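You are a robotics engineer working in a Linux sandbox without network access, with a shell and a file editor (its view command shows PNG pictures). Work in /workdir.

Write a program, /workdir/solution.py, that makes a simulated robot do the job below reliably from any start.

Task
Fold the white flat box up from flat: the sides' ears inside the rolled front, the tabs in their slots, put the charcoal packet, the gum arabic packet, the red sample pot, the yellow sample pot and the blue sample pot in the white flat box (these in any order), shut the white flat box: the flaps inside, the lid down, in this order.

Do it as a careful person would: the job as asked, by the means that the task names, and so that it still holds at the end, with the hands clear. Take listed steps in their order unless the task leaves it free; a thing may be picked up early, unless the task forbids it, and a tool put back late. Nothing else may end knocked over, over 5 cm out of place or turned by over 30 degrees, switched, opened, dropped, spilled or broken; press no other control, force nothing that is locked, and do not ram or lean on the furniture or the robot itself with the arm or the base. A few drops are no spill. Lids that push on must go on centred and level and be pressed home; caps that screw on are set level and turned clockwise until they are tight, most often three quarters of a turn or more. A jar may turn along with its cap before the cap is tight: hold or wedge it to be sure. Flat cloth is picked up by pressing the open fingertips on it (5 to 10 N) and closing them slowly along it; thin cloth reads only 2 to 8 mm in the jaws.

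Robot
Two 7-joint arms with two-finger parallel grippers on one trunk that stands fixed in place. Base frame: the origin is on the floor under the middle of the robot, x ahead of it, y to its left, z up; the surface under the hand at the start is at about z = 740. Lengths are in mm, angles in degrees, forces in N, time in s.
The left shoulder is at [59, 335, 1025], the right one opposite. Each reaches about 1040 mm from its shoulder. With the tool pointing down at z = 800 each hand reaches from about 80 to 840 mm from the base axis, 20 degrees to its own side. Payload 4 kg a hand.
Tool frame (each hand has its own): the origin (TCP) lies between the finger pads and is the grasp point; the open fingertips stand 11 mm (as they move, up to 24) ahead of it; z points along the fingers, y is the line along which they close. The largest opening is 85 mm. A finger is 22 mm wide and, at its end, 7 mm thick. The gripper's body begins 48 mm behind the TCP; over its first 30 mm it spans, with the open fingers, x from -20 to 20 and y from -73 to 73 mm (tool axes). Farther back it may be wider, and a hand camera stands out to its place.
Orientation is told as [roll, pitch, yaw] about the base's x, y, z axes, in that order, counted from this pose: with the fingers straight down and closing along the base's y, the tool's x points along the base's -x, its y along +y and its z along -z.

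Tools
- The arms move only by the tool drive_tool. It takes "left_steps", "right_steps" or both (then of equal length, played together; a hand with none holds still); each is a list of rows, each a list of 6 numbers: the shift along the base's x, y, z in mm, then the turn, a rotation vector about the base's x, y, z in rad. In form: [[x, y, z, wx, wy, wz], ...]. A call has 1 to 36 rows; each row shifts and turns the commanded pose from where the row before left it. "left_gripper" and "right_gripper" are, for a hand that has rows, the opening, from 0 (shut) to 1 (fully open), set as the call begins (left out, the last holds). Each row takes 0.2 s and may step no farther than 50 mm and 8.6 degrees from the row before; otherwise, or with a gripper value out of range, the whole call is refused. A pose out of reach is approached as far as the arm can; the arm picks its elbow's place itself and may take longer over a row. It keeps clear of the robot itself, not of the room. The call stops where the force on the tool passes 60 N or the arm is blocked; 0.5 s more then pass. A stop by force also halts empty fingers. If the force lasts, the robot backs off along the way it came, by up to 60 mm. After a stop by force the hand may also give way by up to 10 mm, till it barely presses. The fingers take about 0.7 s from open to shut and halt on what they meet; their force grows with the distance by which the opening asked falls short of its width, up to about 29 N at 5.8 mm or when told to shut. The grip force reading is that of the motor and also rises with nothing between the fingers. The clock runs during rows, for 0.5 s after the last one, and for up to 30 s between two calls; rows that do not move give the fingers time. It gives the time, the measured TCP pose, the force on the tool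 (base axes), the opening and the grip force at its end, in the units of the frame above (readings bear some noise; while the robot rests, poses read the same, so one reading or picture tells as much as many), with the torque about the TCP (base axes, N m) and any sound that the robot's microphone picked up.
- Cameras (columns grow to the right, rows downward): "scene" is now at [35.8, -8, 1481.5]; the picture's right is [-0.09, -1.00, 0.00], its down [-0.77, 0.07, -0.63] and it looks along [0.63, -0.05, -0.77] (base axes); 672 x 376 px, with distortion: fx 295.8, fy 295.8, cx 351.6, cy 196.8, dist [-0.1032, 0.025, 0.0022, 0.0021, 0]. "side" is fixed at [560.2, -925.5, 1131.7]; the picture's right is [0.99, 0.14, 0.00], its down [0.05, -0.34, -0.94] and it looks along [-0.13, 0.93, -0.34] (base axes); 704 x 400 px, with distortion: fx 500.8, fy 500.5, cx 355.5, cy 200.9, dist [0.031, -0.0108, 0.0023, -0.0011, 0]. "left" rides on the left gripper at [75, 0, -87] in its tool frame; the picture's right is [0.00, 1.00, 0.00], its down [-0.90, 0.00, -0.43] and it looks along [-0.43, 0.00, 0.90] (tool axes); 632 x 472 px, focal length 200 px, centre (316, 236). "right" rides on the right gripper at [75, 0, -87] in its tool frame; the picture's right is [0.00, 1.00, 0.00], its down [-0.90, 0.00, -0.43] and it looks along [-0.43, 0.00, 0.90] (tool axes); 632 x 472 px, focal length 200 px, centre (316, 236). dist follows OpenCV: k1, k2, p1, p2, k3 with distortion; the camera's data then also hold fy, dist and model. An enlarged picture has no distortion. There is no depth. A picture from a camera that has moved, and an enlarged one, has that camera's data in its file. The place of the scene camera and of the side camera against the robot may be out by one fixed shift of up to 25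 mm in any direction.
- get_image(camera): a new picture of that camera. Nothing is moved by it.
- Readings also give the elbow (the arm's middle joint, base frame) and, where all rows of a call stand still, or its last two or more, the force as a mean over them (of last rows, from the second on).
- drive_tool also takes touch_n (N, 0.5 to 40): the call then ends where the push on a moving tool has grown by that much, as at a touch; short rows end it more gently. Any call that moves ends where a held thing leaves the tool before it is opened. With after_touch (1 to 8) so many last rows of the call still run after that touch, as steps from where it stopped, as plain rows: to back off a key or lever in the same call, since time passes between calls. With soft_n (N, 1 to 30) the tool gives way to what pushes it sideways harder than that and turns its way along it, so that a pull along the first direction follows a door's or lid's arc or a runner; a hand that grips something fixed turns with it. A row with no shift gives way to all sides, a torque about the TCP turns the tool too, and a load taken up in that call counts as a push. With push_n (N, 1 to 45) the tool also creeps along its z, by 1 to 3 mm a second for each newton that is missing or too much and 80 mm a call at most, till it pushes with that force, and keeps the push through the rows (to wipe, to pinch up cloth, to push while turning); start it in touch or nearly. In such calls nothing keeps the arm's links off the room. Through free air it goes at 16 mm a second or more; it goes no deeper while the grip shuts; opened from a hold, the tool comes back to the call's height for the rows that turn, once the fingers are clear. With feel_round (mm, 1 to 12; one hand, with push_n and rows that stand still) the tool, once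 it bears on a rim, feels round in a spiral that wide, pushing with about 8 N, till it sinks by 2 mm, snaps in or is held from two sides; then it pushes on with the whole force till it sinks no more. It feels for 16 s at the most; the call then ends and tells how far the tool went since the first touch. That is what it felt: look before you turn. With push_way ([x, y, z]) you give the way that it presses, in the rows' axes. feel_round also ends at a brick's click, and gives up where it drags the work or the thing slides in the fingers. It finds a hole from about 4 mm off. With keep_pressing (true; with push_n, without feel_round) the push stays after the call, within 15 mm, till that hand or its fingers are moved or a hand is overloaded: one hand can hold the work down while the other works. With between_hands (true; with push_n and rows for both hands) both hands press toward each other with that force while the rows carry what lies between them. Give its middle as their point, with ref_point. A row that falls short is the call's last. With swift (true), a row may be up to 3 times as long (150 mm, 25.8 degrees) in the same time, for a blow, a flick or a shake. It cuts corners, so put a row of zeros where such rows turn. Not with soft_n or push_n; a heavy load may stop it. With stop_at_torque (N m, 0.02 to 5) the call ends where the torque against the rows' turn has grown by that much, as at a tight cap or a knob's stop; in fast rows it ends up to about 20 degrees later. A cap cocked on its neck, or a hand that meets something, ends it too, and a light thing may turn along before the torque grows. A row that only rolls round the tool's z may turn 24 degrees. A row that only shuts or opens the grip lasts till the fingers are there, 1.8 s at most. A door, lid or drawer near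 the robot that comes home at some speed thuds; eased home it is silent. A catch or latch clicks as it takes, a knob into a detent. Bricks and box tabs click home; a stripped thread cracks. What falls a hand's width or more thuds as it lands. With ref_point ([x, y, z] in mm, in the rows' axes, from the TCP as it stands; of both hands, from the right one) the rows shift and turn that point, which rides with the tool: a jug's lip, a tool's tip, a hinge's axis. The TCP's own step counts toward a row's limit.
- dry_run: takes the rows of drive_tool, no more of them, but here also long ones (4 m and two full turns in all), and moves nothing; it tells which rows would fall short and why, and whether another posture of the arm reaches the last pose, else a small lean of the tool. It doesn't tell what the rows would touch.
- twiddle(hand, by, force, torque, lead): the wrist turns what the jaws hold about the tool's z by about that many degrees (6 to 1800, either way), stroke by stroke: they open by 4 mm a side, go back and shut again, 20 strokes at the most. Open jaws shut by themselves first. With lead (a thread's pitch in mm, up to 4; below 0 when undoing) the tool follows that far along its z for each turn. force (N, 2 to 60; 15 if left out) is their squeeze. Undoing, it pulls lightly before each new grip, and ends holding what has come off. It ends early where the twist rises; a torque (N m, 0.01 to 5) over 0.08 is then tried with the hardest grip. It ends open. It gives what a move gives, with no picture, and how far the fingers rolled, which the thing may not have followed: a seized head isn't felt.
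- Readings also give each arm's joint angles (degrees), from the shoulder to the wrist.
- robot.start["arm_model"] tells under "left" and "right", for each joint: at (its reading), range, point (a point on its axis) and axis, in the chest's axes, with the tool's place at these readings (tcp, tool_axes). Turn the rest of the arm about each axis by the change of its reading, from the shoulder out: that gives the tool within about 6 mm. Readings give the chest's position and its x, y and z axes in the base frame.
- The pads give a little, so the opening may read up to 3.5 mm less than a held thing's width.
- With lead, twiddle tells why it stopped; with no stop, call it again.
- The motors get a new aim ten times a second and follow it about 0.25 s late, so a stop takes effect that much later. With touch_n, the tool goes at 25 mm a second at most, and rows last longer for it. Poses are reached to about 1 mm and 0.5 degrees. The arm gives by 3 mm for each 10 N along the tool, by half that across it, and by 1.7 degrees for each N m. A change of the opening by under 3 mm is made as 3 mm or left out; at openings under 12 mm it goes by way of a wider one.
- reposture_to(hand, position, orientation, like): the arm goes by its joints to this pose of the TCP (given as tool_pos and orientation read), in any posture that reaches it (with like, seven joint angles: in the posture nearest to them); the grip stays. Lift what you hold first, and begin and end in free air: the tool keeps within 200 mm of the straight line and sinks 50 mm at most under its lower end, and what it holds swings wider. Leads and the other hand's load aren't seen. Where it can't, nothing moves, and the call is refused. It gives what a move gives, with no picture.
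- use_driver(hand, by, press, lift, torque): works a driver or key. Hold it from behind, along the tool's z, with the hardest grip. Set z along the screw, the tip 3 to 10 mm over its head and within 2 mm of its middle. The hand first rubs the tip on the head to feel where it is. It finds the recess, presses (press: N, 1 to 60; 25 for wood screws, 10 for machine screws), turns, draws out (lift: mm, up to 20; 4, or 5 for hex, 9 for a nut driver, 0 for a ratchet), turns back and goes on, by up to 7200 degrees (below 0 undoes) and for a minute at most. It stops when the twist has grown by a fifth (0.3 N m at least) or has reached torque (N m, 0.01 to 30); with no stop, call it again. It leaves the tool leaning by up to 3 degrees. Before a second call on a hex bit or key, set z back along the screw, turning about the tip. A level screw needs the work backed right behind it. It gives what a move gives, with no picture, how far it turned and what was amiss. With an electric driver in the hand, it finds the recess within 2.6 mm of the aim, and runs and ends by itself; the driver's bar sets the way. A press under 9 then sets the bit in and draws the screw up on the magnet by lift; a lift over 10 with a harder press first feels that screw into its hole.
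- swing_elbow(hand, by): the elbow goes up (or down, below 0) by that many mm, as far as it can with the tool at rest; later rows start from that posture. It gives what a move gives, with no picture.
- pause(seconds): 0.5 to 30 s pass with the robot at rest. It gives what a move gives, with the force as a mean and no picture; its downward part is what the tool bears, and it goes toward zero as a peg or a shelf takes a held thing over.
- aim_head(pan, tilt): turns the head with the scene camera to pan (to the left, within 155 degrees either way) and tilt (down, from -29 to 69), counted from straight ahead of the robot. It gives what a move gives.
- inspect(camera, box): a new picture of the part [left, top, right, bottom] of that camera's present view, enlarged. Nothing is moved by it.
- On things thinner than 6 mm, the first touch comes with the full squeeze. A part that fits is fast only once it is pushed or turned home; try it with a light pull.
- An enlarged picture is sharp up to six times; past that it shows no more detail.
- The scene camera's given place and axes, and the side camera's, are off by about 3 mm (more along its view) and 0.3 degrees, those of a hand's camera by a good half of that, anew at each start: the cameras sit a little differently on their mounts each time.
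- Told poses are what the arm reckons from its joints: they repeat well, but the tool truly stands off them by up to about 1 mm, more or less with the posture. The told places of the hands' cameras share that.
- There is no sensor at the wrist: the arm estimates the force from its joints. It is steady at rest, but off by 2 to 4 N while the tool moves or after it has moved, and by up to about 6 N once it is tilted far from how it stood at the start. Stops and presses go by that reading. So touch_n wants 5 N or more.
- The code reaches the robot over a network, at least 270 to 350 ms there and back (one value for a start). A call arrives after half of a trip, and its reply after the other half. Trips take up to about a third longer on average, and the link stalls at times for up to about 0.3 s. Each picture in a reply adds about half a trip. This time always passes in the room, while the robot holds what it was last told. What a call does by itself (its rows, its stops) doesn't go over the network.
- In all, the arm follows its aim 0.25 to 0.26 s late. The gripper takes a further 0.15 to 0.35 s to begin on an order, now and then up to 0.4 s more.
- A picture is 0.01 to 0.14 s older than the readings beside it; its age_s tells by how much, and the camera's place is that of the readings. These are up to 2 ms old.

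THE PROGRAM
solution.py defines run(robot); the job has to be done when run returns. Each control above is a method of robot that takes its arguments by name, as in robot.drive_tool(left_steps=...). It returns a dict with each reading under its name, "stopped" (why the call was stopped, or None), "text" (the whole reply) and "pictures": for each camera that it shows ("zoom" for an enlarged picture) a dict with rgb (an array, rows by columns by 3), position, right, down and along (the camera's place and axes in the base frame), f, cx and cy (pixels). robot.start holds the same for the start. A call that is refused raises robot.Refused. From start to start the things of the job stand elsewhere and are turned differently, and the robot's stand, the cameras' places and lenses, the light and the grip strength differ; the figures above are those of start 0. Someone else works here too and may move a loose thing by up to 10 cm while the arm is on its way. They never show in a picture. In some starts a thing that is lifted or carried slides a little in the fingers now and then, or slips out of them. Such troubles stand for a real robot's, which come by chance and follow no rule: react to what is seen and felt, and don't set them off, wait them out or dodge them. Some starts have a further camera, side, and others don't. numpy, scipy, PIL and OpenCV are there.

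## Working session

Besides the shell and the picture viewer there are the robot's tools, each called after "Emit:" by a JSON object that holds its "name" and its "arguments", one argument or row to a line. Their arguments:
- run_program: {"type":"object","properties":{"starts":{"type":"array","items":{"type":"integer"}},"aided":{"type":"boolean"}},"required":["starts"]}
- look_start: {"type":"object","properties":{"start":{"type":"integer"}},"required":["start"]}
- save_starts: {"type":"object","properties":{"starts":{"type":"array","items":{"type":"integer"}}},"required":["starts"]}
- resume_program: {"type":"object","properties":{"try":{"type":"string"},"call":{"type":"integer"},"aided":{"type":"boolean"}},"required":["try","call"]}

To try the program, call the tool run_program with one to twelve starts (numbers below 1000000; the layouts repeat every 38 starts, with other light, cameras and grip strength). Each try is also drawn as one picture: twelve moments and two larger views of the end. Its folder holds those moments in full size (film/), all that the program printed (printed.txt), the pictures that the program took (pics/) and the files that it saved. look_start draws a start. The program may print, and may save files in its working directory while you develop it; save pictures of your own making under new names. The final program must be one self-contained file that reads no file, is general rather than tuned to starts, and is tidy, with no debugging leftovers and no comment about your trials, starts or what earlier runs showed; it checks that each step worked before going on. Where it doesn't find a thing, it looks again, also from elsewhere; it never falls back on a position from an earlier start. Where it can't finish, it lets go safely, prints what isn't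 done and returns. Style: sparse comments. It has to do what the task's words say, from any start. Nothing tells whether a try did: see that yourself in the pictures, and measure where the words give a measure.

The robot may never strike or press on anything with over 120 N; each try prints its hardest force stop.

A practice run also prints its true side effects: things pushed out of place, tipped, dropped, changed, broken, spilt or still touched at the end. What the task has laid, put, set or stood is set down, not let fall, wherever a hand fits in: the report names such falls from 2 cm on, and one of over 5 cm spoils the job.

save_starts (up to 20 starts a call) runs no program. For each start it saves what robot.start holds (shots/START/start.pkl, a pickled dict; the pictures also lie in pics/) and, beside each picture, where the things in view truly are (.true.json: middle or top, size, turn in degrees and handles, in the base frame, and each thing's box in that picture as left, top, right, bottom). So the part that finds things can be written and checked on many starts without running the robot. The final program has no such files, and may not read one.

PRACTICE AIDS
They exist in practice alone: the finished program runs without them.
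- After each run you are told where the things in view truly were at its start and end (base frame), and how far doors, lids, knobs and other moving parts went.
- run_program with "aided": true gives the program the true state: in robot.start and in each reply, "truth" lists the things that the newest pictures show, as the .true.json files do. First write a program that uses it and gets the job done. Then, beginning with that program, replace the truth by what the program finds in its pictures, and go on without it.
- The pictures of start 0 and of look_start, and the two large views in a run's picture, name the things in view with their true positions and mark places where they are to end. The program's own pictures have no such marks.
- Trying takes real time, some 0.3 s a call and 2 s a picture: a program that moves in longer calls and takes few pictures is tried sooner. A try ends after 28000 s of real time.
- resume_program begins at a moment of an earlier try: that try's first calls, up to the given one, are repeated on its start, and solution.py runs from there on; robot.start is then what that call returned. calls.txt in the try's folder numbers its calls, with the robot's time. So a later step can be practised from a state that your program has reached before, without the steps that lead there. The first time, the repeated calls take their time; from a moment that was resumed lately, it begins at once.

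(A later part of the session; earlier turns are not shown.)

```bash
cd /workdir; cat src/a_base.py src/b_see.py
```

```text
"""Folds a die-cut mailer box up from flat, packs it and shuts it.

Box frame: origin under the middle of the box's floor, Y toward the rolled
front (the robot's left), X across the box (away from the robot), z up.
"""
import re
from collections import namedtuple

import cv2
import numpy as np
from scipy.optimize import least_squares
from scipy.spatial.transform import Rotation

TABLE = 740.0
CARD = 2.8
UP = np.array([0.0, 0.0, 1.0])
DOWNWARD = np.diag([-1.0, 1.0, -1.0])
HANDS = ('left', 'right')
SHOULDER = {'left': np.array([59.0, 335.0, 1025.0]), 'right': np.array([59.0, -335.0, 1025.0])}
WRIST = 310.0
REACH = 712.0


class Failed(Exception):
    pass


class Blocked(Failed):
    pass


class Slipped(Failed):
    pass


def vec(*values):
    return np.array(values, float)


def sind(angle):
    return np.sin(np.radians(angle))


def cosd(angle):
    return np.cos(np.radians(angle))


def turn(axis, angle):
    return cv2.Rodrigues(np.radians(angle) * np.asarray(axis, float))[0]


def rx(angle):
    return turn((1, 0, 0), angle)


def ry(angle):
    return turn((0, 1, 0), angle)


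def rz(angle):
    return turn(UP, angle)


def lean(toward, angle):
    return turn(np.cross(UP, toward), angle)


def tip_ahead(width):
    """How far the fingertips stand ahead of the TCP at this opening."""
    return np.sqrt(57.15 ** 2 - (width / 2 - 5.6) ** 2) - 33.2


def both_sides(half):
    return half + [(-x, y) for x, y in reversed(half)]


def make_panels():
    """name: (parent, a point of its crease, the way out from the crease, flat outline)."""
    panels = {
        'floor': (None, None, None, both_sides([(89, 76.5), (89, -76.5)])),
        'front': ('floor', (0, 76.5), (0, 1), both_sides([(89, 127.6), (89, 76.5)])),
        'top': ('front', (0, 127.6), (0, 1), both_sides([(86, 134.6), (86, 127.6)])),
        'inner': ('top', (0, 134.6), (0, 1),
                  both_sides([(31, 183), (33, 186), (64, 186), (66, 183), (84.5, 183), (84.5, 134.6)])),
        'back': ('floor', (0, -76.5), (0, -1), both_sides([(89, -76.5), (89, -127.5)])),
        'lid': ('back', (0, -127.5), (0, -1), both_sides([(84.5, -127.5), (84.5, -270.6)])),
        'flap': ('lid', (0, -270.6), (0, -1), both_sides([(80, -270.6), (69, -313)])),
    }
    side = [(89, 73.2), (140.3, 73.2), (140.3, -73.2), (89, -73.2)]
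    ear = [(92, 73.2), (92, 131.2), (129, 131.2), (139, 111), (139, 73.2)]
    wing = [(84.5, -133), (94, -138), (105, -146), (116, -158), (124, -170), (128, -181), (128, -248), (84.5, -264)]
    for name, sx in (('near', -1), ('far', 1)):
        panels[name + ' side'] = ('floor', (sx * 89, 0), (sx, 0), np.array(side) * (sx, 1))
        panels[name + ' wing'] = ('lid', (sx * 84.5, 0), (sx, 0), np.array(wing) * (sx, 1))
        for end, sy in (('front', 1), ('back', -1)):
            panels[f'{name} {end} ear'] = (name + ' side', (0, sy * 73.2), (0, sy), np.array(ear) * (sx, sy))
    return {name: (*rest, np.array(outline, float)) for name, (*rest, outline) in panels.items()}


PANELS = make_panels()

# size and label: length, width (, height); rim: colour round the label; slot: x, y and the
# hand's yaw in the box; pinch: the fingertips' height over the thing's foot
Good = namedtuple('Good', 'hand size label rim slot pinch')
GOODS = {
    'gum arabic packet': Good('right', (62, 40, 20), (56, 32), 'dark', (44, -32, 90), 7),
    'charcoal packet': Good('right', (100, 34, 18), (90, 27), 'dark', (-25, 26, 180), 6),
    'blue sample pot': Good('left', (41, 41, 31), (23.5, 23.5), 'blue', (-55, -26.5, 180), 17),
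    'red sample pot': Good('left', (41, 41, 31), (23.5, 23.5), 'red', (-6, -26.5, 180), 17),
    'yellow sample pot': Good('left', (41, 41, 31), (23.5, 23.5), 'yellow', (55, 24.5, 180), 21),
}
BOARD = 8.0
BOARD_SIZE = {'left': (240, 100), 'right': (240, 120)}


class Frame:
    """An upright frame on the table."""

    def __init__(self, x, y, yaw):
        self.place = vec(x, y, yaw)
        self.origin = vec(x, y, TABLE)
        self.axes = rz(yaw)

    def point(self, x, y, z=0.0):
        return self.origin + self.axes @ vec(x, y, z)

    def local(self, point):
        return (point - self.origin) @ self.axes

    def pose(self, x, y, z, attitude, width=0.0, finger=0):
        """The TCP's pose that puts the fingertips' middle (or one finger's inner edge) at a point."""
        axes = self.axes @ attitude @ DOWNWARD
        return self.point(x, y, z) - axes @ vec(0, finger * width / 2, tip_ahead(width)), axes

    def tip(self, pose, width=0.0, finger=0):
        return self.local(pose[0] + pose[1] @ vec(0, finger * width / 2, tip_ahead(width)))


class Box(Frame):
    """The box's place and the angles of its creases."""

    def __init__(self, x, y, yaw, angles=None):
        super().__init__(x, y, yaw)
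        self.angles = dict(angles or {})

    def bent(self, angles):
        return Box(*self.place, {**self.angles, **angles})

    def placements(self):
        """Each panel's rotation and shift, from flat coordinates on its mid-plane to the base frame."""
        placed = {}
        for name, (parent, crease, out, _) in PANELS.items():
            if parent is None:
                placed[name] = self.axes, self.point(0, 0, CARD / 2)
                continue
            axes, shift = placed[parent]
            bend = turn((out[1], -out[0], 0), self.angles.get(name, 0.0))
            pivot = vec(*crease, 0)
            placed[name] = axes @ bend, shift + axes @ (pivot - bend @ pivot)
        return placed


def dense(outline, spacing, inset=0.0):
    """Points along a closed outline, and the number of the edge that each lies on."""
    points, edges = [], []
    for k, (a, b) in enumerate(zip(outline, np.roll(outline, -1, 0))):
        length = np.linalg.norm(b - a)
        if length > 2 * inset:
            along = np.linspace(inset, length - inset, int((length - 2 * inset) / spacing) + 2)
            points.append(a + np.outer(along / length, b - a))
            edges += [k] * len(along)
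    return np.concatenate(points), np.array(edges)


class Map:
    """A grid of cells on a level plane."""

    def __init__(self, middle, half, cell=2.0, z=TABLE):
        self.cell = cell
        self.corner = np.asarray(middle[:2], float) - half
        self.shape = tuple(int(2 * h / cell) + 1 for h in np.broadcast_to(half, 2))
        xy = self.corner + cell * np.stack(np.indices(self.shape), -1)
        self.points = np.dstack([xy, np.full(self.shape, z)])

    def fill(self, polygons):
        mask = np.zeros(self.shape, np.uint8)
        for polygon in polygons:
            cells = np.clip((polygon - self.corner) / self.cell, -4000, 4000)
            cv2.fillPoly(mask, [np.round(cells[:, ::-1] * 16).astype(np.int32)], 1, shift=4)
        return mask

    def read(self, layer, xy):
        cells = np.clip(np.round((xy - self.corner) / self.cell).astype(int), 0, np.array(self.shape) - 1)
        return layer[cells[..., 0], cells[..., 1]]

    def grown(self, mask, by):
        size = 2 * int(abs(by) / self.cell + 0.5) + 1
        disc = cv2.getStructuringElement(cv2.MORPH_ELLIPSE, (size, size))
        return (cv2.dilate if by > 0 else cv2.erode)(mask, disc)


class View:
    """One picture, its camera, and the balls that stand for the arms in it."""

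    def __init__(self, camera, picture, balls, error):
        self.camera, self.picture, self.balls = camera, picture, balls
        self.rgb = np.asarray(picture['rgb'], np.float32)
        self.error = error
        self.eye, self.axes = self.mounted(error)

    def mounted(self, error):
        axes = np.column_stack([self.picture[k] for k in ('right', 'down', 'along')])
        return self.picture['position'] + axes @ error[:3], axes @ cv2.Rodrigues(np.radians(error[3:]))[0]

    def pixels(self, points):
        seen = (points - self.eye) @ self.axes
        depth = np.maximum(seen[..., 2], 1e-3)
        x, y = np.clip(seen[..., 0] / depth, -2, 2), np.clip(seen[..., 1] / depth, -2, 2)
        lens = self.picture
        if lens.get('dist') is not None:
            k1, k2, p1, p2, k3 = lens['dist'][:5]
            r2 = x * x + y * y
            gain = 1 + r2 * (k1 + r2 * (k2 + r2 * k3))
            x, y = x * gain + 2 * p1 * x * y + p2 * (r2 + 2 * x * x), y * gain + p1 * (r2 + 2 * y * y) + 2 * p2 * x * y
        return np.stack([lens['cx'] + lens['f'] * x, lens['cy'] + lens.get('fy', lens['f']) * y], -1)

    def colours(self, points):
        """The colours at a grid of points; black outside the picture."""
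        uv = (self.pixels(points) - 0.5).astype(np.float32)
        return cv2.remap(self.rgb, uv[..., 0], uv[..., 1], cv2.INTER_LINEAR)

    def shows(self, points):
        uv = self.pixels(points)
        inside = ((uv > 2) & (uv < np.array(self.rgb.shape[1::-1]) - 2)).all(-1)
        rays = (points - self.eye).astype(np.float32)
        rays /= np.linalg.norm(rays, axis=-1, keepdims=True)
        to_balls = self.balls[:, :3] - self.eye
        tangent = np.sqrt(np.maximum((to_balls ** 2).sum(1) - self.balls[:, 3] ** 2, 1))
        return inside & (rays @ (to_balls / tangent[:, None]).T.astype(np.float32) < 1).all(-1)

    def cast(self, points, eye=None):
        """Where the lines of sight through these points meet the table."""
        eye = self.eye if eye is None else eye
        return eye[:2] + (points[..., :2] - eye[:2]) * (eye[2] - TABLE) / np.maximum(eye[2] - points[..., 2:], 1)

    def faces(self, box):
        """For each panel, the outline of its face toward the camera: flat, and cast on the table."""
        faces = {}
        for name, (axes, shift) in box.placements().items():
            outline = PANELS[name][3]
            flat = np.c_[outline, np.full(len(outline), np.sign((self.eye - shift) @ axes[:, 2]) * CARD / 2)]
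            faces[name] = flat, self.cast(flat @ axes.T + shift)
        return faces

    def silhouette(self, box, grid):
        return grid.fill([cast for _, cast in self.faces(box).values()])

    def spread(self, grid):
        self.grid = grid
        self.map = self.colours(grid.points)
        self.open = self.shows(grid.points)

    def match(self, box, turns):
        """The place where the box's silhouette best covers what is white."""
        blue = self.map[..., 2]
        low, high = np.percentile(blue[self.open], (45, 95))
        white = np.clip(3 * (blue - low) / (high - low + 1) - 1, -1, 1) * self.open
        white = np.pad(white[::2, ::2], 40).astype(np.float32)
        best = (-np.inf, box)
        for by in turns:
            turned = Box(*box.place + (0, 0, by), box.angles)
            corners = np.concatenate([cast for _, cast in self.faces(turned).values()])
            low, high = corners.min(0), corners.max(0)
            patch = Map((low + high) / 2, (high - low) / 2 + 24, 2 * self.grid.cell)
            mask = self.silhouette(turned, patch)
            scores = cv2.matchTemplate(white, (2.0 * mask - patch.grown(mask, 24)).astype(np.float32), cv2.TM_CCORR)
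            cell = np.array(np.unravel_index(scores.argmax(), scores.shape)) - 40
            if scores.max() > best[0]:
                shift = self.grid.corner + cell * patch.cell - patch.corner
                best = scores.max(), Box(*turned.place + (*shift, 0), box.angles)
        return best[1]

    def learn_colours(self, box):
        """Samples card and wood round the box; False where too little of either shows."""
        mask = self.silhouette(box, self.grid)
        card = self.map[self.open & (self.grid.grown(mask, -6) > 0)]
        wood = self.map[self.open & (self.grid.grown(mask, 40) > self.grid.grown(mask, 10))]
        if min(len(card), len(wood)) < 200:
            return False
        self.dark = 0.3 * np.percentile(wood[:, 0], 70)
        self.card_tint, self.wood_tint = (np.percentile(c[:, 2] / (c[:, 0] + 1), q) for c, q in ((card, 65), (wood, 40)))
        self.level = np.percentile(wood[:, 0], 60)
        return self.card_tint > self.wood_tint + 0.08

    def whiteness(self, rgb):
        """About 1 on card and 0 on wood, whatever the shade."""
        return (rgb[..., 2] / (rgb[..., 0] + 1) - self.wood_tint) / (self.card_tint - self.wood_tint)

    def evidence(self, table):
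        """The map as +1 on card, -1 on wood and 0 where neither can be told."""
        x = self.grid.points[..., 0]
        known = self.open & (self.map[..., 0] > self.dark) & (x > table[0]) & (x < table[1])
        return np.clip(4 * (self.whiteness(self.map) - 0.4), -1, 1) * known

    def edges(self, box, search):
        """Finds the silhouette's edges near where the model has them."""
        grid, faces, placed = self.grid, self.faces(box), box.placements()
        mask = grid.fill([cast for _, cast in faces.values()])
        names, flats, spots, normals = [], [], [], []
        for name, (flat, cast) in faces.items():
            points, edge = dense(flat, 6.0, 4.0)
            run = np.roll(cast, -1, 0) - cast
            way = np.sign(cv2.contourArea(cast.astype(np.float32), True))
            normal = way * run[:, ::-1] * (1, -1) / (np.linalg.norm(run, axis=1, keepdims=True) + 1e-6)
            names += [name] * len(points)
            flats.append(points)
            spots.append(self.cast(points @ placed[name][0].T + placed[name][1]))
            normals.append(normal[edge])
        names, flats, spots, normals = np.array(names), np.vstack(flats), np.vstack(spots), np.vstack(normals)
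        outer = grid.read(mask, spots - 5 * normals) > 0
        for out in (4, 8, 12):
            outer &= grid.read(mask, spots + out * normals) == 0
        outer &= grid.read(self.open, spots - 4 * normals) & grid.read(self.open, spots + 4 * normals)
        names, flats, spots, normals = names[outer], flats[outer], spots[outer], normals[outer]
        if not outer.any():
            return Edges(self, names, flats, np.zeros((0, 3)), normals, normals)

        steps = np.arange(-search - 4, search + 4.1, 0.5)
        lines = spots[:, None] + steps[:, None] * normals[:, None]
        along = normals[:, None, ::-1] * (1, -1)
        rgb = np.mean([self.colours(np.dstack([lines + side * along, np.full(lines.shape[:2], TABLE)]))
                       for side in (-2, -1, 0, 1, 2)], 0)
        contrast = (rgb[..., 2] - self.wood_tint * rgb[..., 0]) / (self.level * (self.card_tint - self.wood_tint))
        offsets = np.arange(-8, 9)
        drop = cv2.filter2D(contrast.astype(np.float32), -1, (-offsets * np.exp(-offsets ** 2 / 12.5) / 6.1)[None])
        peak = drop[:, 8:-8].argmax(1) + 8
        rows = np.arange(len(peak))
        before, at, after = (drop[rows, peak + k] for k in (-1, 0, 1))
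        good = (at > 0.1) & (at >= before) & (at >= after)
        good &= (self.whiteness(rgb[rows, peak - 7]) > 0.3) & (self.whiteness(rgb[rows, peak + 8]) < 0.45)
        found = steps[peak] + 0.25 * (before - after) / np.minimum(before - 2 * at + after, -1e-6)
        rays = (np.c_[spots + found[:, None] * normals, np.full(len(spots), TABLE)] - self.eye) @ self.axes
        return Edges(self, names[good], flats[good], rays[good], normals[good], normals)

    def label(self, good, middle, half, foot):
        """The middle and yaw of a thing's white label, if it stands at the height foot; None if it is not seen."""
        grid = Map(middle, half, 1.0 if half > 90 else 0.5, TABLE + foot + good.size[2])
        rgb = self.colours(grid.points)
        white = cv2.GaussianBlur(rgb.min(-1), (0, 0), 0.6 / grid.cell)
        roundish = good.label[0] == good.label[1]
        best = (0.2, None)
        for level in np.linspace(0.25, 0.9, 9) * white.max():
            outlines, nesting = cv2.findContours((white > level).astype(np.uint8), cv2.RETR_CCOMP, cv2.CHAIN_APPROX_NONE)
            for outline, (*_, parent) in zip(outlines, nesting[0] if outlines else []):
                if parent >= 0 or len(outline) * grid.cell < 2 * good.label[1]:
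                    continue
                hull = cv2.convexHull(grid.corner.astype(np.float32) + grid.cell * outline[:, 0, ::-1].astype(np.float32))
                centre, (length, width), yaw = cv2.minAreaRect(hull)
                if length < width:
                    length, width, yaw = width, length, yaw + 90
                fill = cv2.contourArea(hull) / (length * width + 1e-6)
                misfit = max(np.abs(vec(length, width) + grid.cell - good.label).max() / good.label[1],
                             2 * abs(fill - (0.79 if roundish else 0.97)))
                if misfit < best[0] and self.rimmed(good, Frame(*centre, yaw), grid.points[0, 0, 2]):
                    if roundish:
                        moments = cv2.moments(hull - np.float32(centre))
                        centre = centre + vec(moments['m10'], moments['m01']) / moments['m00']
                    best = misfit, (vec(*centre, grid.points[0, 0, 2]), yaw)
        return best[1]

    def rimmed(self, good, frame, z):
        """Whether what lies round a label has the colour of this thing."""
        def ring(by):
            if good.label[0] == good.label[1]:
                xy = np.array([(cosd(a), sind(a)) for a in range(0, 360, 10)]) * (good.label[0] / 2 + 1.4 * by)
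            else:
                xy = dense(np.array(both_sides([(1, 1), (1, -1)])) * good.label / 2, 4)[0]
                xy = xy * (1 + 2 * by / np.array(good.label))
            return self.colours((np.c_[xy, np.full(len(xy), z - TABLE)] @ frame.axes.T + frame.origin)[None])[0]

        red, green, blue = (np.minimum(ring(2), ring(3.5)) / (np.percentile(ring(-3), 75, axis=0) + 1)).T
        return {'red': (green < 0.55 * red) & (blue < 0.55 * red),
                'yellow': (green >= 0.55 * red) & (green < 1.15 * red) & (blue < 0.52 * green),
                'blue': (blue > 1.3 * green) & (blue > 1.5 * red),
                'dark': red < 0.66}[good.rim].mean() > 0.6


class Edges:
    """Points of the model's outline, and the lines of sight on which a view shows them."""

    def __init__(self, view, names, flats, rays, normals, sought):
        self.view, self.flats, self.rays, self.normals, self.sought = view, flats, rays, normals, sought
        self.groups = {name: names == name for name in set(names)}

    def misses(self, placed, error):
        eye, axes = self.view.mounted(error)
        points = np.zeros_like(self.flats)
        for name, rows in self.groups.items():
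            points[rows] = self.flats[rows] @ placed[name][0].T + placed[name][1]
        return ((self.view.cast(eye + self.rays @ axes.T, eye) - self.view.cast(points, eye)) * self.normals).sum(1)


def softened(misses):
    return np.sign(misses) * np.sqrt(np.log1p(misses ** 2))
```

```bash
cd /workdir; cat src/c_arms.py src/d_sight.py
```

```text
class Arms:
    """Moves the hands along ways of poses; a pose is the TCP's place and the tool's axes."""

    def __init__(self, robot):
        self.robot = robot
        self.now = robot.start
        self.clicks = 0
        self.aim = {hand: self.measured(hand) for hand in HANDS}

    def call(self, control, **arguments):
        try:
            reply = getattr(self.robot, control)(**arguments)
        except self.robot.Refused as refusal:
            raise Blocked(f'{control} was refused: {refusal}')
        if 'left_tool_pos' in reply:
            self.now = reply
        self.clicks += ''.join(re.findall(r'heard: .*', reply['text'])).count('click')
        return reply

    def measured(self, hand):
        axes = Rotation.from_euler('xyz', self.now[hand + '_orientation'], degrees=True).as_matrix()
        return np.array(self.now[hand + '_tool_pos'], float), axes @ DOWNWARD

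    def force(self, hand):
        return np.array(self.now[hand + '_contact_force'], float)

    def width(self, hand):
        return self.now[hand + '_grip_width']

    def sync(self, hand):
        """Counts later moves from where the hand truly is, which takes its lag out of them."""
        self.aim[hand] = self.measured(hand)

    @staticmethod
    def row(start, end):
        return np.r_[end[0] - start[0], Rotation.from_matrix(end[1] @ start[1].T).as_rotvec()]

    def subdivide(self, ways, step, swing):
        paths = {hand: [self.aim[hand]] for hand in ways}
        for k in range(max(map(len, ways.values()))):
            legs = {hand: self.row(paths[hand][-1], way[min(k, len(way) - 1)]) for hand, way in ways.items()}
            count = int(np.ceil(max(max(np.linalg.norm(leg[:3]) / step, np.degrees(np.linalg.norm(leg[3:])) / swing, 1)
                                    for leg in legs.values()) - 1e-6))
            for hand, leg in legs.items():
                place, axes = paths[hand][-1]
                paths[hand] += [(place + leg[:3] * part, Rotation.from_rotvec(leg[3:] * part).as_matrix() @ axes)
                                for part in np.arange(1, count + 1) / count]
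        return {hand: path[1:] for hand, path in paths.items()}

    def drive(self, ways, grips, step=30, swing=8, wait=0, carrying=False, **options):
        ways = {hand: way if isinstance(way, list) else [way] for hand, way in ways.items()}
        paths = self.subdivide({hand: way + way[-1:] * wait for hand, way in ways.items()}, step, swing)
        options.update({hand + '_gripper': min(grip / 85, 1.0) for hand, grip in grips.items() if grip is not None})
        while any(paths.values()):
            for hand, path in paths.items():
                poses = [self.aim[hand]] + path[:36]
                options[hand + '_steps'] = [self.row(*pair).round(5).tolist() for pair in zip(poses, poses[1:])]
                self.aim[hand] = poses[-1]
            reply = self.call('drive_tool', **options)
            stop, done = reply['stopped'], 36
            for hand in paths:
                if stop or 'push_n' in options or np.linalg.norm(self.measured(hand)[0] - self.aim[hand][0]) > 14:
                    self.sync(hand)
            if stop and 'left the tool' in stop:
                if carrying:
                    raise Slipped('it slipped out of the fingers')
                row = re.search(r'row (\d+)', stop)
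                done = int(row.group(1)) - 1 if row else 36
            elif stop and 'touch_n' in options:
                break
            elif stop:
                raise Blocked(stop)
            paths = {hand: path[done:] for hand, path in paths.items()}
            if stop:
                paths = self.subdivide(paths, step * 1.01, swing * 1.01)
        return reply

    def go(self, hand, way, grip=None, **options):
        return self.drive({hand: way}, {hand: grip}, **options)

    def both(self, left, right, grips=(None, None), **options):
        return self.drive({'left': left, 'right': right}, dict(zip(HANDS, grips)), **options)

    def grip(self, hand, width, wait=2):
        return self.go(hand, self.aim[hand], width, wait=wait)

    def raised(self, hand, by):
        place, axes = self.aim[hand]
        return place + UP * by, axes

    def repose(self, hand, pose):
        """Goes to a pose by the joints, with the elbow outward and the wrist far from its stops."""
        place, axes = pose
        outward = 1 if hand == 'left' else -1
        bearing = outward * np.degrees(np.arctan2(*(place - axes[:, 2] * WRIST - SHOULDER[hand])[1::-1]))
        yaw = (outward * np.degrees(np.arctan2(-axes[1, 0], -axes[0, 0])) + 45) % 360 - 45
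        orientation = Rotation.from_matrix(axes @ DOWNWARD).as_euler('xyz', degrees=True)
        self.call('reposture_to', hand=hand, position=place.tolist(), orientation=orientation.tolist(),
                  like=[-bearing - 28, 40, -42, 80, 25, 66, float(np.clip(158 + bearing - yaw, -170, 170))])
        self.sync(hand)

    def balls(self, camera):
        """Balls (x, y, z, radius) that cover what a camera may see of the arms."""
        covers = []
        for hand in HANDS:
            (place, axes), width = self.measured(hand), self.width(hand)
            parts = [(0, side * (width / 2 + 7), tip_ahead(width) - z, 16) for side in (-1, 1) for z in (8, 24, 40)]
            parts += [(0, side * (0.3 * width + 26), -45, 22) for side in (-1, 1)]
            parts += [(0, y, -68, 24) for y in (-42, 0, 42)]
            if hand != camera:
                parts += [(0, 0, z, 50) for z in range(-100, -330, -35)]
                parts += [(80, 0, -100, 32), (45, 0, -135, 40), (-55, 0, -110, 32)]
                elbow = np.array(self.now[hand + '_elbow'], float)
                links = np.r_[np.linspace(SHOULDER[hand], elbow, 11), np.linspace(elbow, place - axes[:, 2] * WRIST, 9)]
                covers.append(np.c_[links, np.full(len(links), 60)])
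            parts = np.array(parts, float)
            covers.append(np.c_[place + parts[:, :3] @ axes.T, parts[:, 3]])
        return np.vstack(covers)


class Sight:
    """Takes pictures and reads the box, the table and the goods from them."""

    DOUBT = {'scene': vec(15, 15, 15, 0.3, 0.3, 0.3), 'left': vec(2, 2, 2, 0.2, 0.2, 0.2),
             'right': vec(2, 2, 2, 0.2, 0.2, 0.2)}

    def __init__(self, arms):
        self.arms = arms
        self.errors = {camera: np.zeros(6) for camera in self.DOUBT}
        self.table = (0.0, 2000.0)
        self.wide = {}

    def view(self, camera, middle=None, half=None):
        """A new picture; enlarged on the part round a point, if one is given."""
        if middle is None or camera not in self.wide:
            picture = self.arms.call('get_image', camera=camera)['pictures'][camera]
            self.wide[camera] = View(camera, picture, self.arms.balls(camera), self.errors[camera])
            if middle is None:
                return self.wide[camera]
        wide = self.wide[camera]
        uv = wide.pixels(middle + np.array([(x * half[0], y * half[1], z) for x in (-1, 1) for y in (-1, 1) for z in (0, 60)]))
        frame = np.clip([uv.min(0), uv.max(0)], 0, wide.rgb.shape[1::-1]).astype(int)
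        picture = self.arms.call('inspect', camera=camera, box=frame.ravel().tolist())['pictures']['zoom']
        return View(camera, picture, self.arms.balls(camera), self.errors[camera])

    def views_of(self, box, hands):
        middle = box.point(0, -65)
        views = [self.view('scene', middle, (230, 330))] + [self.view(hand) for hand in hands]
        for view in views:
            view.spread(Map(middle, (290, 380)))
        return views

    def fit(self, views, box):
        """Fits the box's place and its raised creases to the edges; also gives the share of edges that agree."""
        views = [view for view in views if view.learn_colours(box)]
        if not views:
            return box, 0.0
        loose = [name for name, angle in box.angles.items() if angle]
        expected = np.r_[box.place, [box.angles[name] for name in loose]]
        doubt = np.r_[20, 20, 5, np.full(len(loose), 2.0)]

        def shaped(values):
            return Box(*values[:3], dict(zip(loose, values[3:])))

        def misses(values):
            placed = shaped(values).placements()
            return np.concatenate([found.misses(placed, found.view.error) for found in edges])

        values = expected
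        for search, scale in ((12, 3.0), (4, 1.0)):
            edges = [view.edges(shaped(values), search) for view in views]
            values = least_squares(lambda v: np.r_[softened(misses(v) / scale), softened((v - expected) / doubt / 3) * 3],
                                   values, ftol=1e-4, max_nfev=12).x
        fitted = shaped(values)
        agreeing = np.vstack([found.normals for found in edges])[np.abs(misses(values)) < 2]
        sought = np.vstack([found.sought for found in edges])
        weights = [((normals @ fitted.axes[:2, :2]) ** 2).sum(0) for normals in (agreeing, sought)]
        return fitted, (weights[0] / (weights[1] + 4)).min()

    def locate(self, views, box):
        found, share = self.fit(views, box)
        if share < 0.6:
            elsewhere, other_share = self.fit(views, views[0].match(box, range(-40, 41, 4)))
            if other_share > share + 0.1:
                return elsewhere, other_share
        return found, share

    def angle(self, views, box, crease, angles):
        """The angle of a crease that the silhouettes bear out; where they leave it open, the one expected."""
        views = [(view, view.evidence(self.table)) for view in views if view.learn_colours(box)]
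        angles = np.r_[box.angles.get(crease, 0.0), angles]
        scores = np.array([sum((evidence * view.silhouette(box.bent({crease: angle}), view.grid)).sum()
                               for view, evidence in views) for angle in angles])
        return angles[np.argmax(scores - np.minimum(4 * np.abs(angles - angles[0]), 80))]

    def calibrate(self, looks):
        """Finds how each camera sits on its mount, from looks at the flat blank with the hands turned two ways."""
        places, edges = [], []
        for views, guess in looks:
            for view in views:
                box = view.match(guess, range(-4, 5, 2))
                if view.learn_colours(box):
                    found = view.edges(self.fit([view], box)[0], 8)
                    if len(found.rays) > max(50, 0.6 * len(found.sought)):
                        edges.append((len(places), found))
            places.append(guess.place)
        if {found.view.camera for _, found in edges} != set(self.DOUBT):
            raise Failed('the flat box is not seen by all cameras')
        doubt = np.concatenate(list(self.DOUBT.values()))

        def split(values):
            return dict(zip(self.DOUBT, values[:18].reshape(3, 6))), values[18:].reshape(-1, 3)

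        def misses(values, weigh):
            errors, places = split(values)
            placed = [Box(*place).placements() for place in places]
            data = np.concatenate([found.misses(placed[k], errors[found.view.camera]) for k, found in edges])
            return np.r_[weigh(data) / 2.5, values[:18] / doubt]

        values = np.r_[np.zeros(18), np.ravel(places)]
        for weigh in (np.positive, softened):
            values = least_squares(misses, values, args=(weigh,), ftol=1e-5, max_nfev=20).x
        self.errors, places = split(values)
        self.wide.clear()
        return Box(*places[-1])

    def find_table(self, view, box):
        """The x of the table's near and far edges."""
        grid = Map(box.origin, (400, 450))
        rgb = view.colours(grid.points)
        clear = view.shows(grid.points) & (grid.grown(view.silhouette(box, grid), 10) == 0)
        warmth = np.array([np.median(row[keep, :2].sum(1) - 2 * row[keep, 2]) if keep.sum() > 40 else 0.0
                           for row, keep in zip(rgb, clear)])
        middle = len(warmth) // 2
        off = np.r_[True, warmth[1:-1] < 0.7 * np.median(warmth[middle - 50:middle + 50]), True]
        ends = np.flatnonzero(off[:middle])[-1], middle + np.flatnonzero(off[middle:])[0]
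        self.table = tuple(grid.corner[0] + grid.cell * np.array(ends))
```

```bash
cd /workdir; cat src/e_plan.py src/z_dev.py
```

```text
# What a step needs of the box's place: where each wrist goes, and where fingers come down on the table.
Need = namedtuple('Need', 'left right spots')
NEEDS = {
    'front': Need([(150, 28, 315), (125, 100, 335), (0, 290, 300), (70, 190, 330)], [(0, -55, 275)],
                  [(153, 28), (70, 196)]),
    'back ears': Need([(0, 73, 350)], [(125, -90, 340)], []),
    'far wing': Need([(0, -20, 280)], [(138, -222, 315)], [(141, -222), (0, -175)]),
    'near wing': Need([(0, -20, 280)], [], [(-141, -222), (0, -175)]),
    'flap': Need([(0, -20, 280)], [(25, -325, 315)], [(25, -326), (0, -175)]),
    'packing': Need([(55, 25, 430)], [(44, -32, 420), (-25, 26, 420)], [(0, -290)]),
}


class Room:
    """Tells where on the table the box can stand for a step."""

    def __init__(self, table, obstacles):
        self.table = table
        self.obstacles = obstacles

    @staticmethod
    def carried(places, points):
        c, s = cosd(places[:, 2:]), sind(places[:, 2:])
        x, y = np.asarray(points, float)[:, :2].T
        return np.stack([places[:, :1] + c * x - s * y, places[:, 1:2] + s * x + c * y], -1)

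    def clearance(self, xy):
        gaps = []
        for frame, size in self.obstacles:
            out = np.abs((xy - frame.origin[:2]) @ frame.axes[:2, :2]) - np.array(size) / 2
            gaps.append(np.linalg.norm(np.maximum(out, 0), axis=-1) + np.minimum(out.max(-1), 0))
        return np.min(gaps, 0)

    def on_table(self, xy):
        return np.minimum(xy[..., 0] - self.table[0], self.table[1] - xy[..., 0]).min(-1)

    @staticmethod
    def footprint(box):
        placed = Box(0, 0, 0, box.angles).placements()
        points = np.vstack([np.c_[flat, np.zeros(len(flat))] @ placed[name][0].T + placed[name][1]
                            for name, (*_, outline) in PANELS.items() for flat in [dense(outline, 25)[0]]])
        return points[(np.abs(points[:, 0]) > 80) | (points[:, 1] > 60) | (points[:, 1] < -260)]

    def slack(self, places, step):
        """By how many mm these places meet a step's needs."""
        need = NEEDS[step]
        slacks = [self.on_table(self.carried(places, PANELS['floor'][3])) + 15, 2 * (30 - np.abs(places[:, 2]))]
        for hand, wrists in zip(HANDS, need):
            if wrists:
                level = np.linalg.norm(self.carried(places, wrists) - SHOULDER[hand][:2], axis=-1)
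                slacks.append(REACH - np.hypot(level, TABLE + np.array(wrists)[:, 2] - SHOULDER[hand][2]).max(-1))
        if need.spots:
            spots = self.carried(places, need.spots)
            slacks += [self.clearance(spots).min(-1) - 16, self.on_table(spots) - 14]
        return np.min(slacks, 0)

    def better_place(self, box, steps):
        """None if the box stands well for the first step; else a place for it and for as many of the rest as can be."""
        here = box.place[None]
        if self.slack(here, steps[0])[0] >= 0:
            return None
        places = here + np.mgrid[-160:121:8, -120:161:8, -45:46:5].reshape(3, -1).T
        first = self.slack(places, steps[0])
        keep = np.argsort(-first)[:max(500, (first > 0).sum())]
        places, first = places[keep], first[keep]
        merit = 4 * np.minimum(first, 10) - 0.04 * np.linalg.norm(places - here, axis=1) - 0.15 * np.abs(places[:, 2])
        for k, step in enumerate(steps[1:]):
            merit += 0.9 ** k * np.interp(self.slack(places, step), (-60, -1, 5, 12), (-16, -10, 0, 1))
        footprint = self.footprint(box)
        wanted = np.minimum(np.linspace(self.clearance(self.carried(here, footprint)).min() - 2, 30, 9), 4)
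        for k in np.argsort(-merit)[:600]:
            if first[k] > self.slack(here, steps[0])[0] + 4 and (
                    self.clearance(self.carried(np.linspace(box.place, places[k], 9), footprint)).min(-1) >= wanted).all():
                return places[k]
        return None


# ---------------- development wrapper ----------------
import pickle as _pk, time as _time, traceback as _tb
import builtins as _bi
_OUT = open('dev.txt', 'w')
def print(*a, **k):
    _bi.print(*a, file=_OUT); _OUT.flush()
    l = ' '.join(map(str, a))
    if VERBOSE > 1 or not l.startswith((' ', '[')) or any(w in l for w in ('FAILED', 'stop ', 'MOVED', 'SLID')): _bi.print(l)
_T = {}; _FRESH = set(); _N = [0]; _LOG = []
_NAMES = {'front': 'front wall', 'top': 'wall top', 'inner': 'inner wall', 'back': 'back wall', 'lid': 'lid', 'flap': 'lid flap'}
for _a, _b in (('near', 'right'), ('far', 'left')):
    _NAMES.update({_a + ' side': _b + ' side', _a + ' wing': _b + ' lid wing', _a + ' front ear': _b + ' front ear', _a + ' back ear': _b + ' back ear'})
def _short(k): return k if ' ' not in k else k[0].upper() + ''.join(w[0] for w in k.split()[1:])
def _f(v, n=0): return '(' + ' '.join('%.*f' % (n, x) for x in v) + ')'
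_JOB = [None]; _init = Job.__init__
def _init2(self, robot): _init(self, robot); _JOB[0] = self
Job.__init__ = _init2
_call = Arms.call
def _call2(self, control, **a):
    r = _call(self, control, **a); _N[0] += 1
    for t in r.get('truth') or []:
        k = t['name'].replace('white flat box ', '')
        if k == 'sample pot': continue
        _T[k] = t; _FRESH.add(k)
    j = _JOB[0]
    if j and j.carrier and r.get('truth'):
        h = j.carrier; P, A = self.measured(h)
        c = [t for t in r['truth'] if t['name'] in ('sample pot', 'charcoal packet', 'gum arabic packet')]
        if c:
            t = min(c, key=lambda t: np.linalg.norm(P - t['centre'])); rel = (t['centre'] - P) @ A
            print('     held', _N[0], t['name'], _f(rel, 1), t.get('yaw'), 'w%.1f' % self.width(h))
    if r.get('truth'): _T['pots'] = [t for t in r['truth'] if t['name'] == 'sample pot']
    for l in r.get('text', '').split('\n'):
        if any(k in l for k in ('reach', 'short', 'heard', 'clear')): print('   !', _N[0], l[:150])
    if r.get('stopped') and 'left the tool' not in r['stopped']: print('   stop', _N[0], r['stopped'][:110])
    if VERBOSE and control == 'drive_tool':
        print('     #%d' % _N[0], *['%s e%s F%s w%.1f' % (h[0], _f(self.measured(h)[0] - self.aim[h][0]), _f(self.force(h)), self.width(h)) for h in HANDS if h + '_steps' in a],
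              ' '.join('%s=%.0f' % (_short(k), _T[v]['now']) for k, v in _NAMES.items() if v in [t['name'].replace('white flat box ', '') for t in r.get('truth') or []] and abs(_T[v]['now']) > .9))
    return r
Arms.call = _call2
def _truth():
    if 'white flat box' not in _T: return None
    b = _T['white flat box']
    return Box(*b['centre'][:2], b['yaw'] % 360 - 180, {k: _T[v]['now'] for k, v in _NAMES.items() if v in _T and abs(_T[v]['now']) > .9})
_vo = Sight.views_of
def _vo2(self, box, hands):
    vs = _vo(self, box, hands); t = _truth()
    _LOG.append(dict(n=_N[0], place=box.place, angles=dict(box.angles), truth=t and (t.place, t.angles), table=self.table,
                     views=[(v.camera, {k: x for k, x in v.picture.items() if k != 'rgb'}, v.balls, v.error) for v in vs]))
    return vs
Sight.views_of = _vo2
_loc = Sight.locate
def _loc2(self, views, box):
    t0 = _time.process_time(); b, s = _loc(self, views, box); t = _truth()
    e = b.place - t.place if t else np.zeros(3)
    if np.abs(b.place - box.place).max() > 15: print('   MOVED', _N[0], _f(b.place - box.place), 'err', _f(e, 1), 'share %.2f' % s)
    if VERBOSE or s < .6 or np.abs(e).max() > 2.5: print('   look', _N[0], _f(b.place, 1), 'err', _f(e, 1), 'share %.2f' % s, '%.1fs' % (_time.process_time() - t0))
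    return b, s
Sight.locate = _loc2
_cr = Job.crease
def _cr2(self, name, *a, **k):
    r = _cr(self, name, *a, **k); t = _truth()
    print('   %s %.0f' % (name, r), '(true %.0f)' % t.angles.get(name, 0) if t else '')
    return r
Job.crease = _cr2
_pry = Job.pry
def _pry2(self, *a):
    n = _N[0]; r = _pry(self, *a); print('   pry off %.1f tries %d' % (r, (_N[0] - n) // 5)); return r
Job.pry = _pry2
_sg = Job.sight_good
def _sg2(self, name):
    r = _sg(self, name); p = self.goods[name].place
    ts = [_T[name]] if name in _T else _T.get('pots', [])
    t = min(ts, key=lambda t: np.linalg.norm(p[:2] - t['centre'][:2])) if ts else None
    print('   sight', name, r, _f(p, 1), t and 'err ' + _f(p[:2] - t['centre'][:2], 1) + ' yaw %s foot %s' % (t['yaw'], t['foot_top_z'][0] - 740))
    return r
Job.sight_good = _sg2
def _state(j): return dict(place=j.box.place.tolist(), angles={k: float(v) for k, v in j.box.angles.items()}, errors={k: v.tolist() for k, v in j.sight.errors.items()}, table=[float(x) for x in j.sight.table],
                           boards=[(f.place.tolist(), s) for f, s in j.boards], goods={k: f.place.tolist() for k, f in j.goods.items()}, holder=j.holder)
_STATES = {}
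def _mark(j, what):
    t = _truth(); A = j.arms.now
    _STATES[_N[0]] = (what, _state(j))
    print('[%d t%.0f] %s' % (_N[0], A['clock'], what), _f(j.box.place), (' '.join('%s=%.0f' % (_short(k), v) for k, v in t.angles.items()) if t and VERBOSE else ''),
          *(['j7', _f([A[h + '_joint angles'][6] for h in HANDS]), 'elb', _f(A['left_elbow']), _f(A['right_elbow'])] if VERBOSE else []))
_ins = Job.insist
_SKIP = [0]
def _ins2(self, what, attempt, *a):
    if what != 'shift the box' or VERBOSE: _mark(self, what)
    def logged(*a):
        r = attempt(*a)
        if not r: print('   FAILED ATTEMPT', _N[0], what)
        return r
    return _ins(self, what, logged, *a)
Job.insist = _ins2
_sb = Job.shut_box
def _sb2(self): _mark(self, 'shut'); return _sb(self)
Job.shut_box = _sb2
def restore(robot, s, n):
    j = Job(robot); _N[0] = n
    j.box = Box(*s['place'], s['angles']); j.sight.errors = {k: np.array(v) for k, v in s['errors'].items()}; j.sight.table = s['table']
    j.boards = [(Frame(*p), z) for p, z in s['boards']]; j.goods = {k: Frame(*p) for k, p in s['goods'].items()}; j.holder = s['holder']
    return j
_run = run
def run(robot):
    try:
        (experiment if 'experiment' in globals() else _run)(robot)
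    except Exception:
        print(_tb.format_exc()[-1500:])
    _pk.dump((_LOG, _STATES), open('log.pkl', 'wb'))
```

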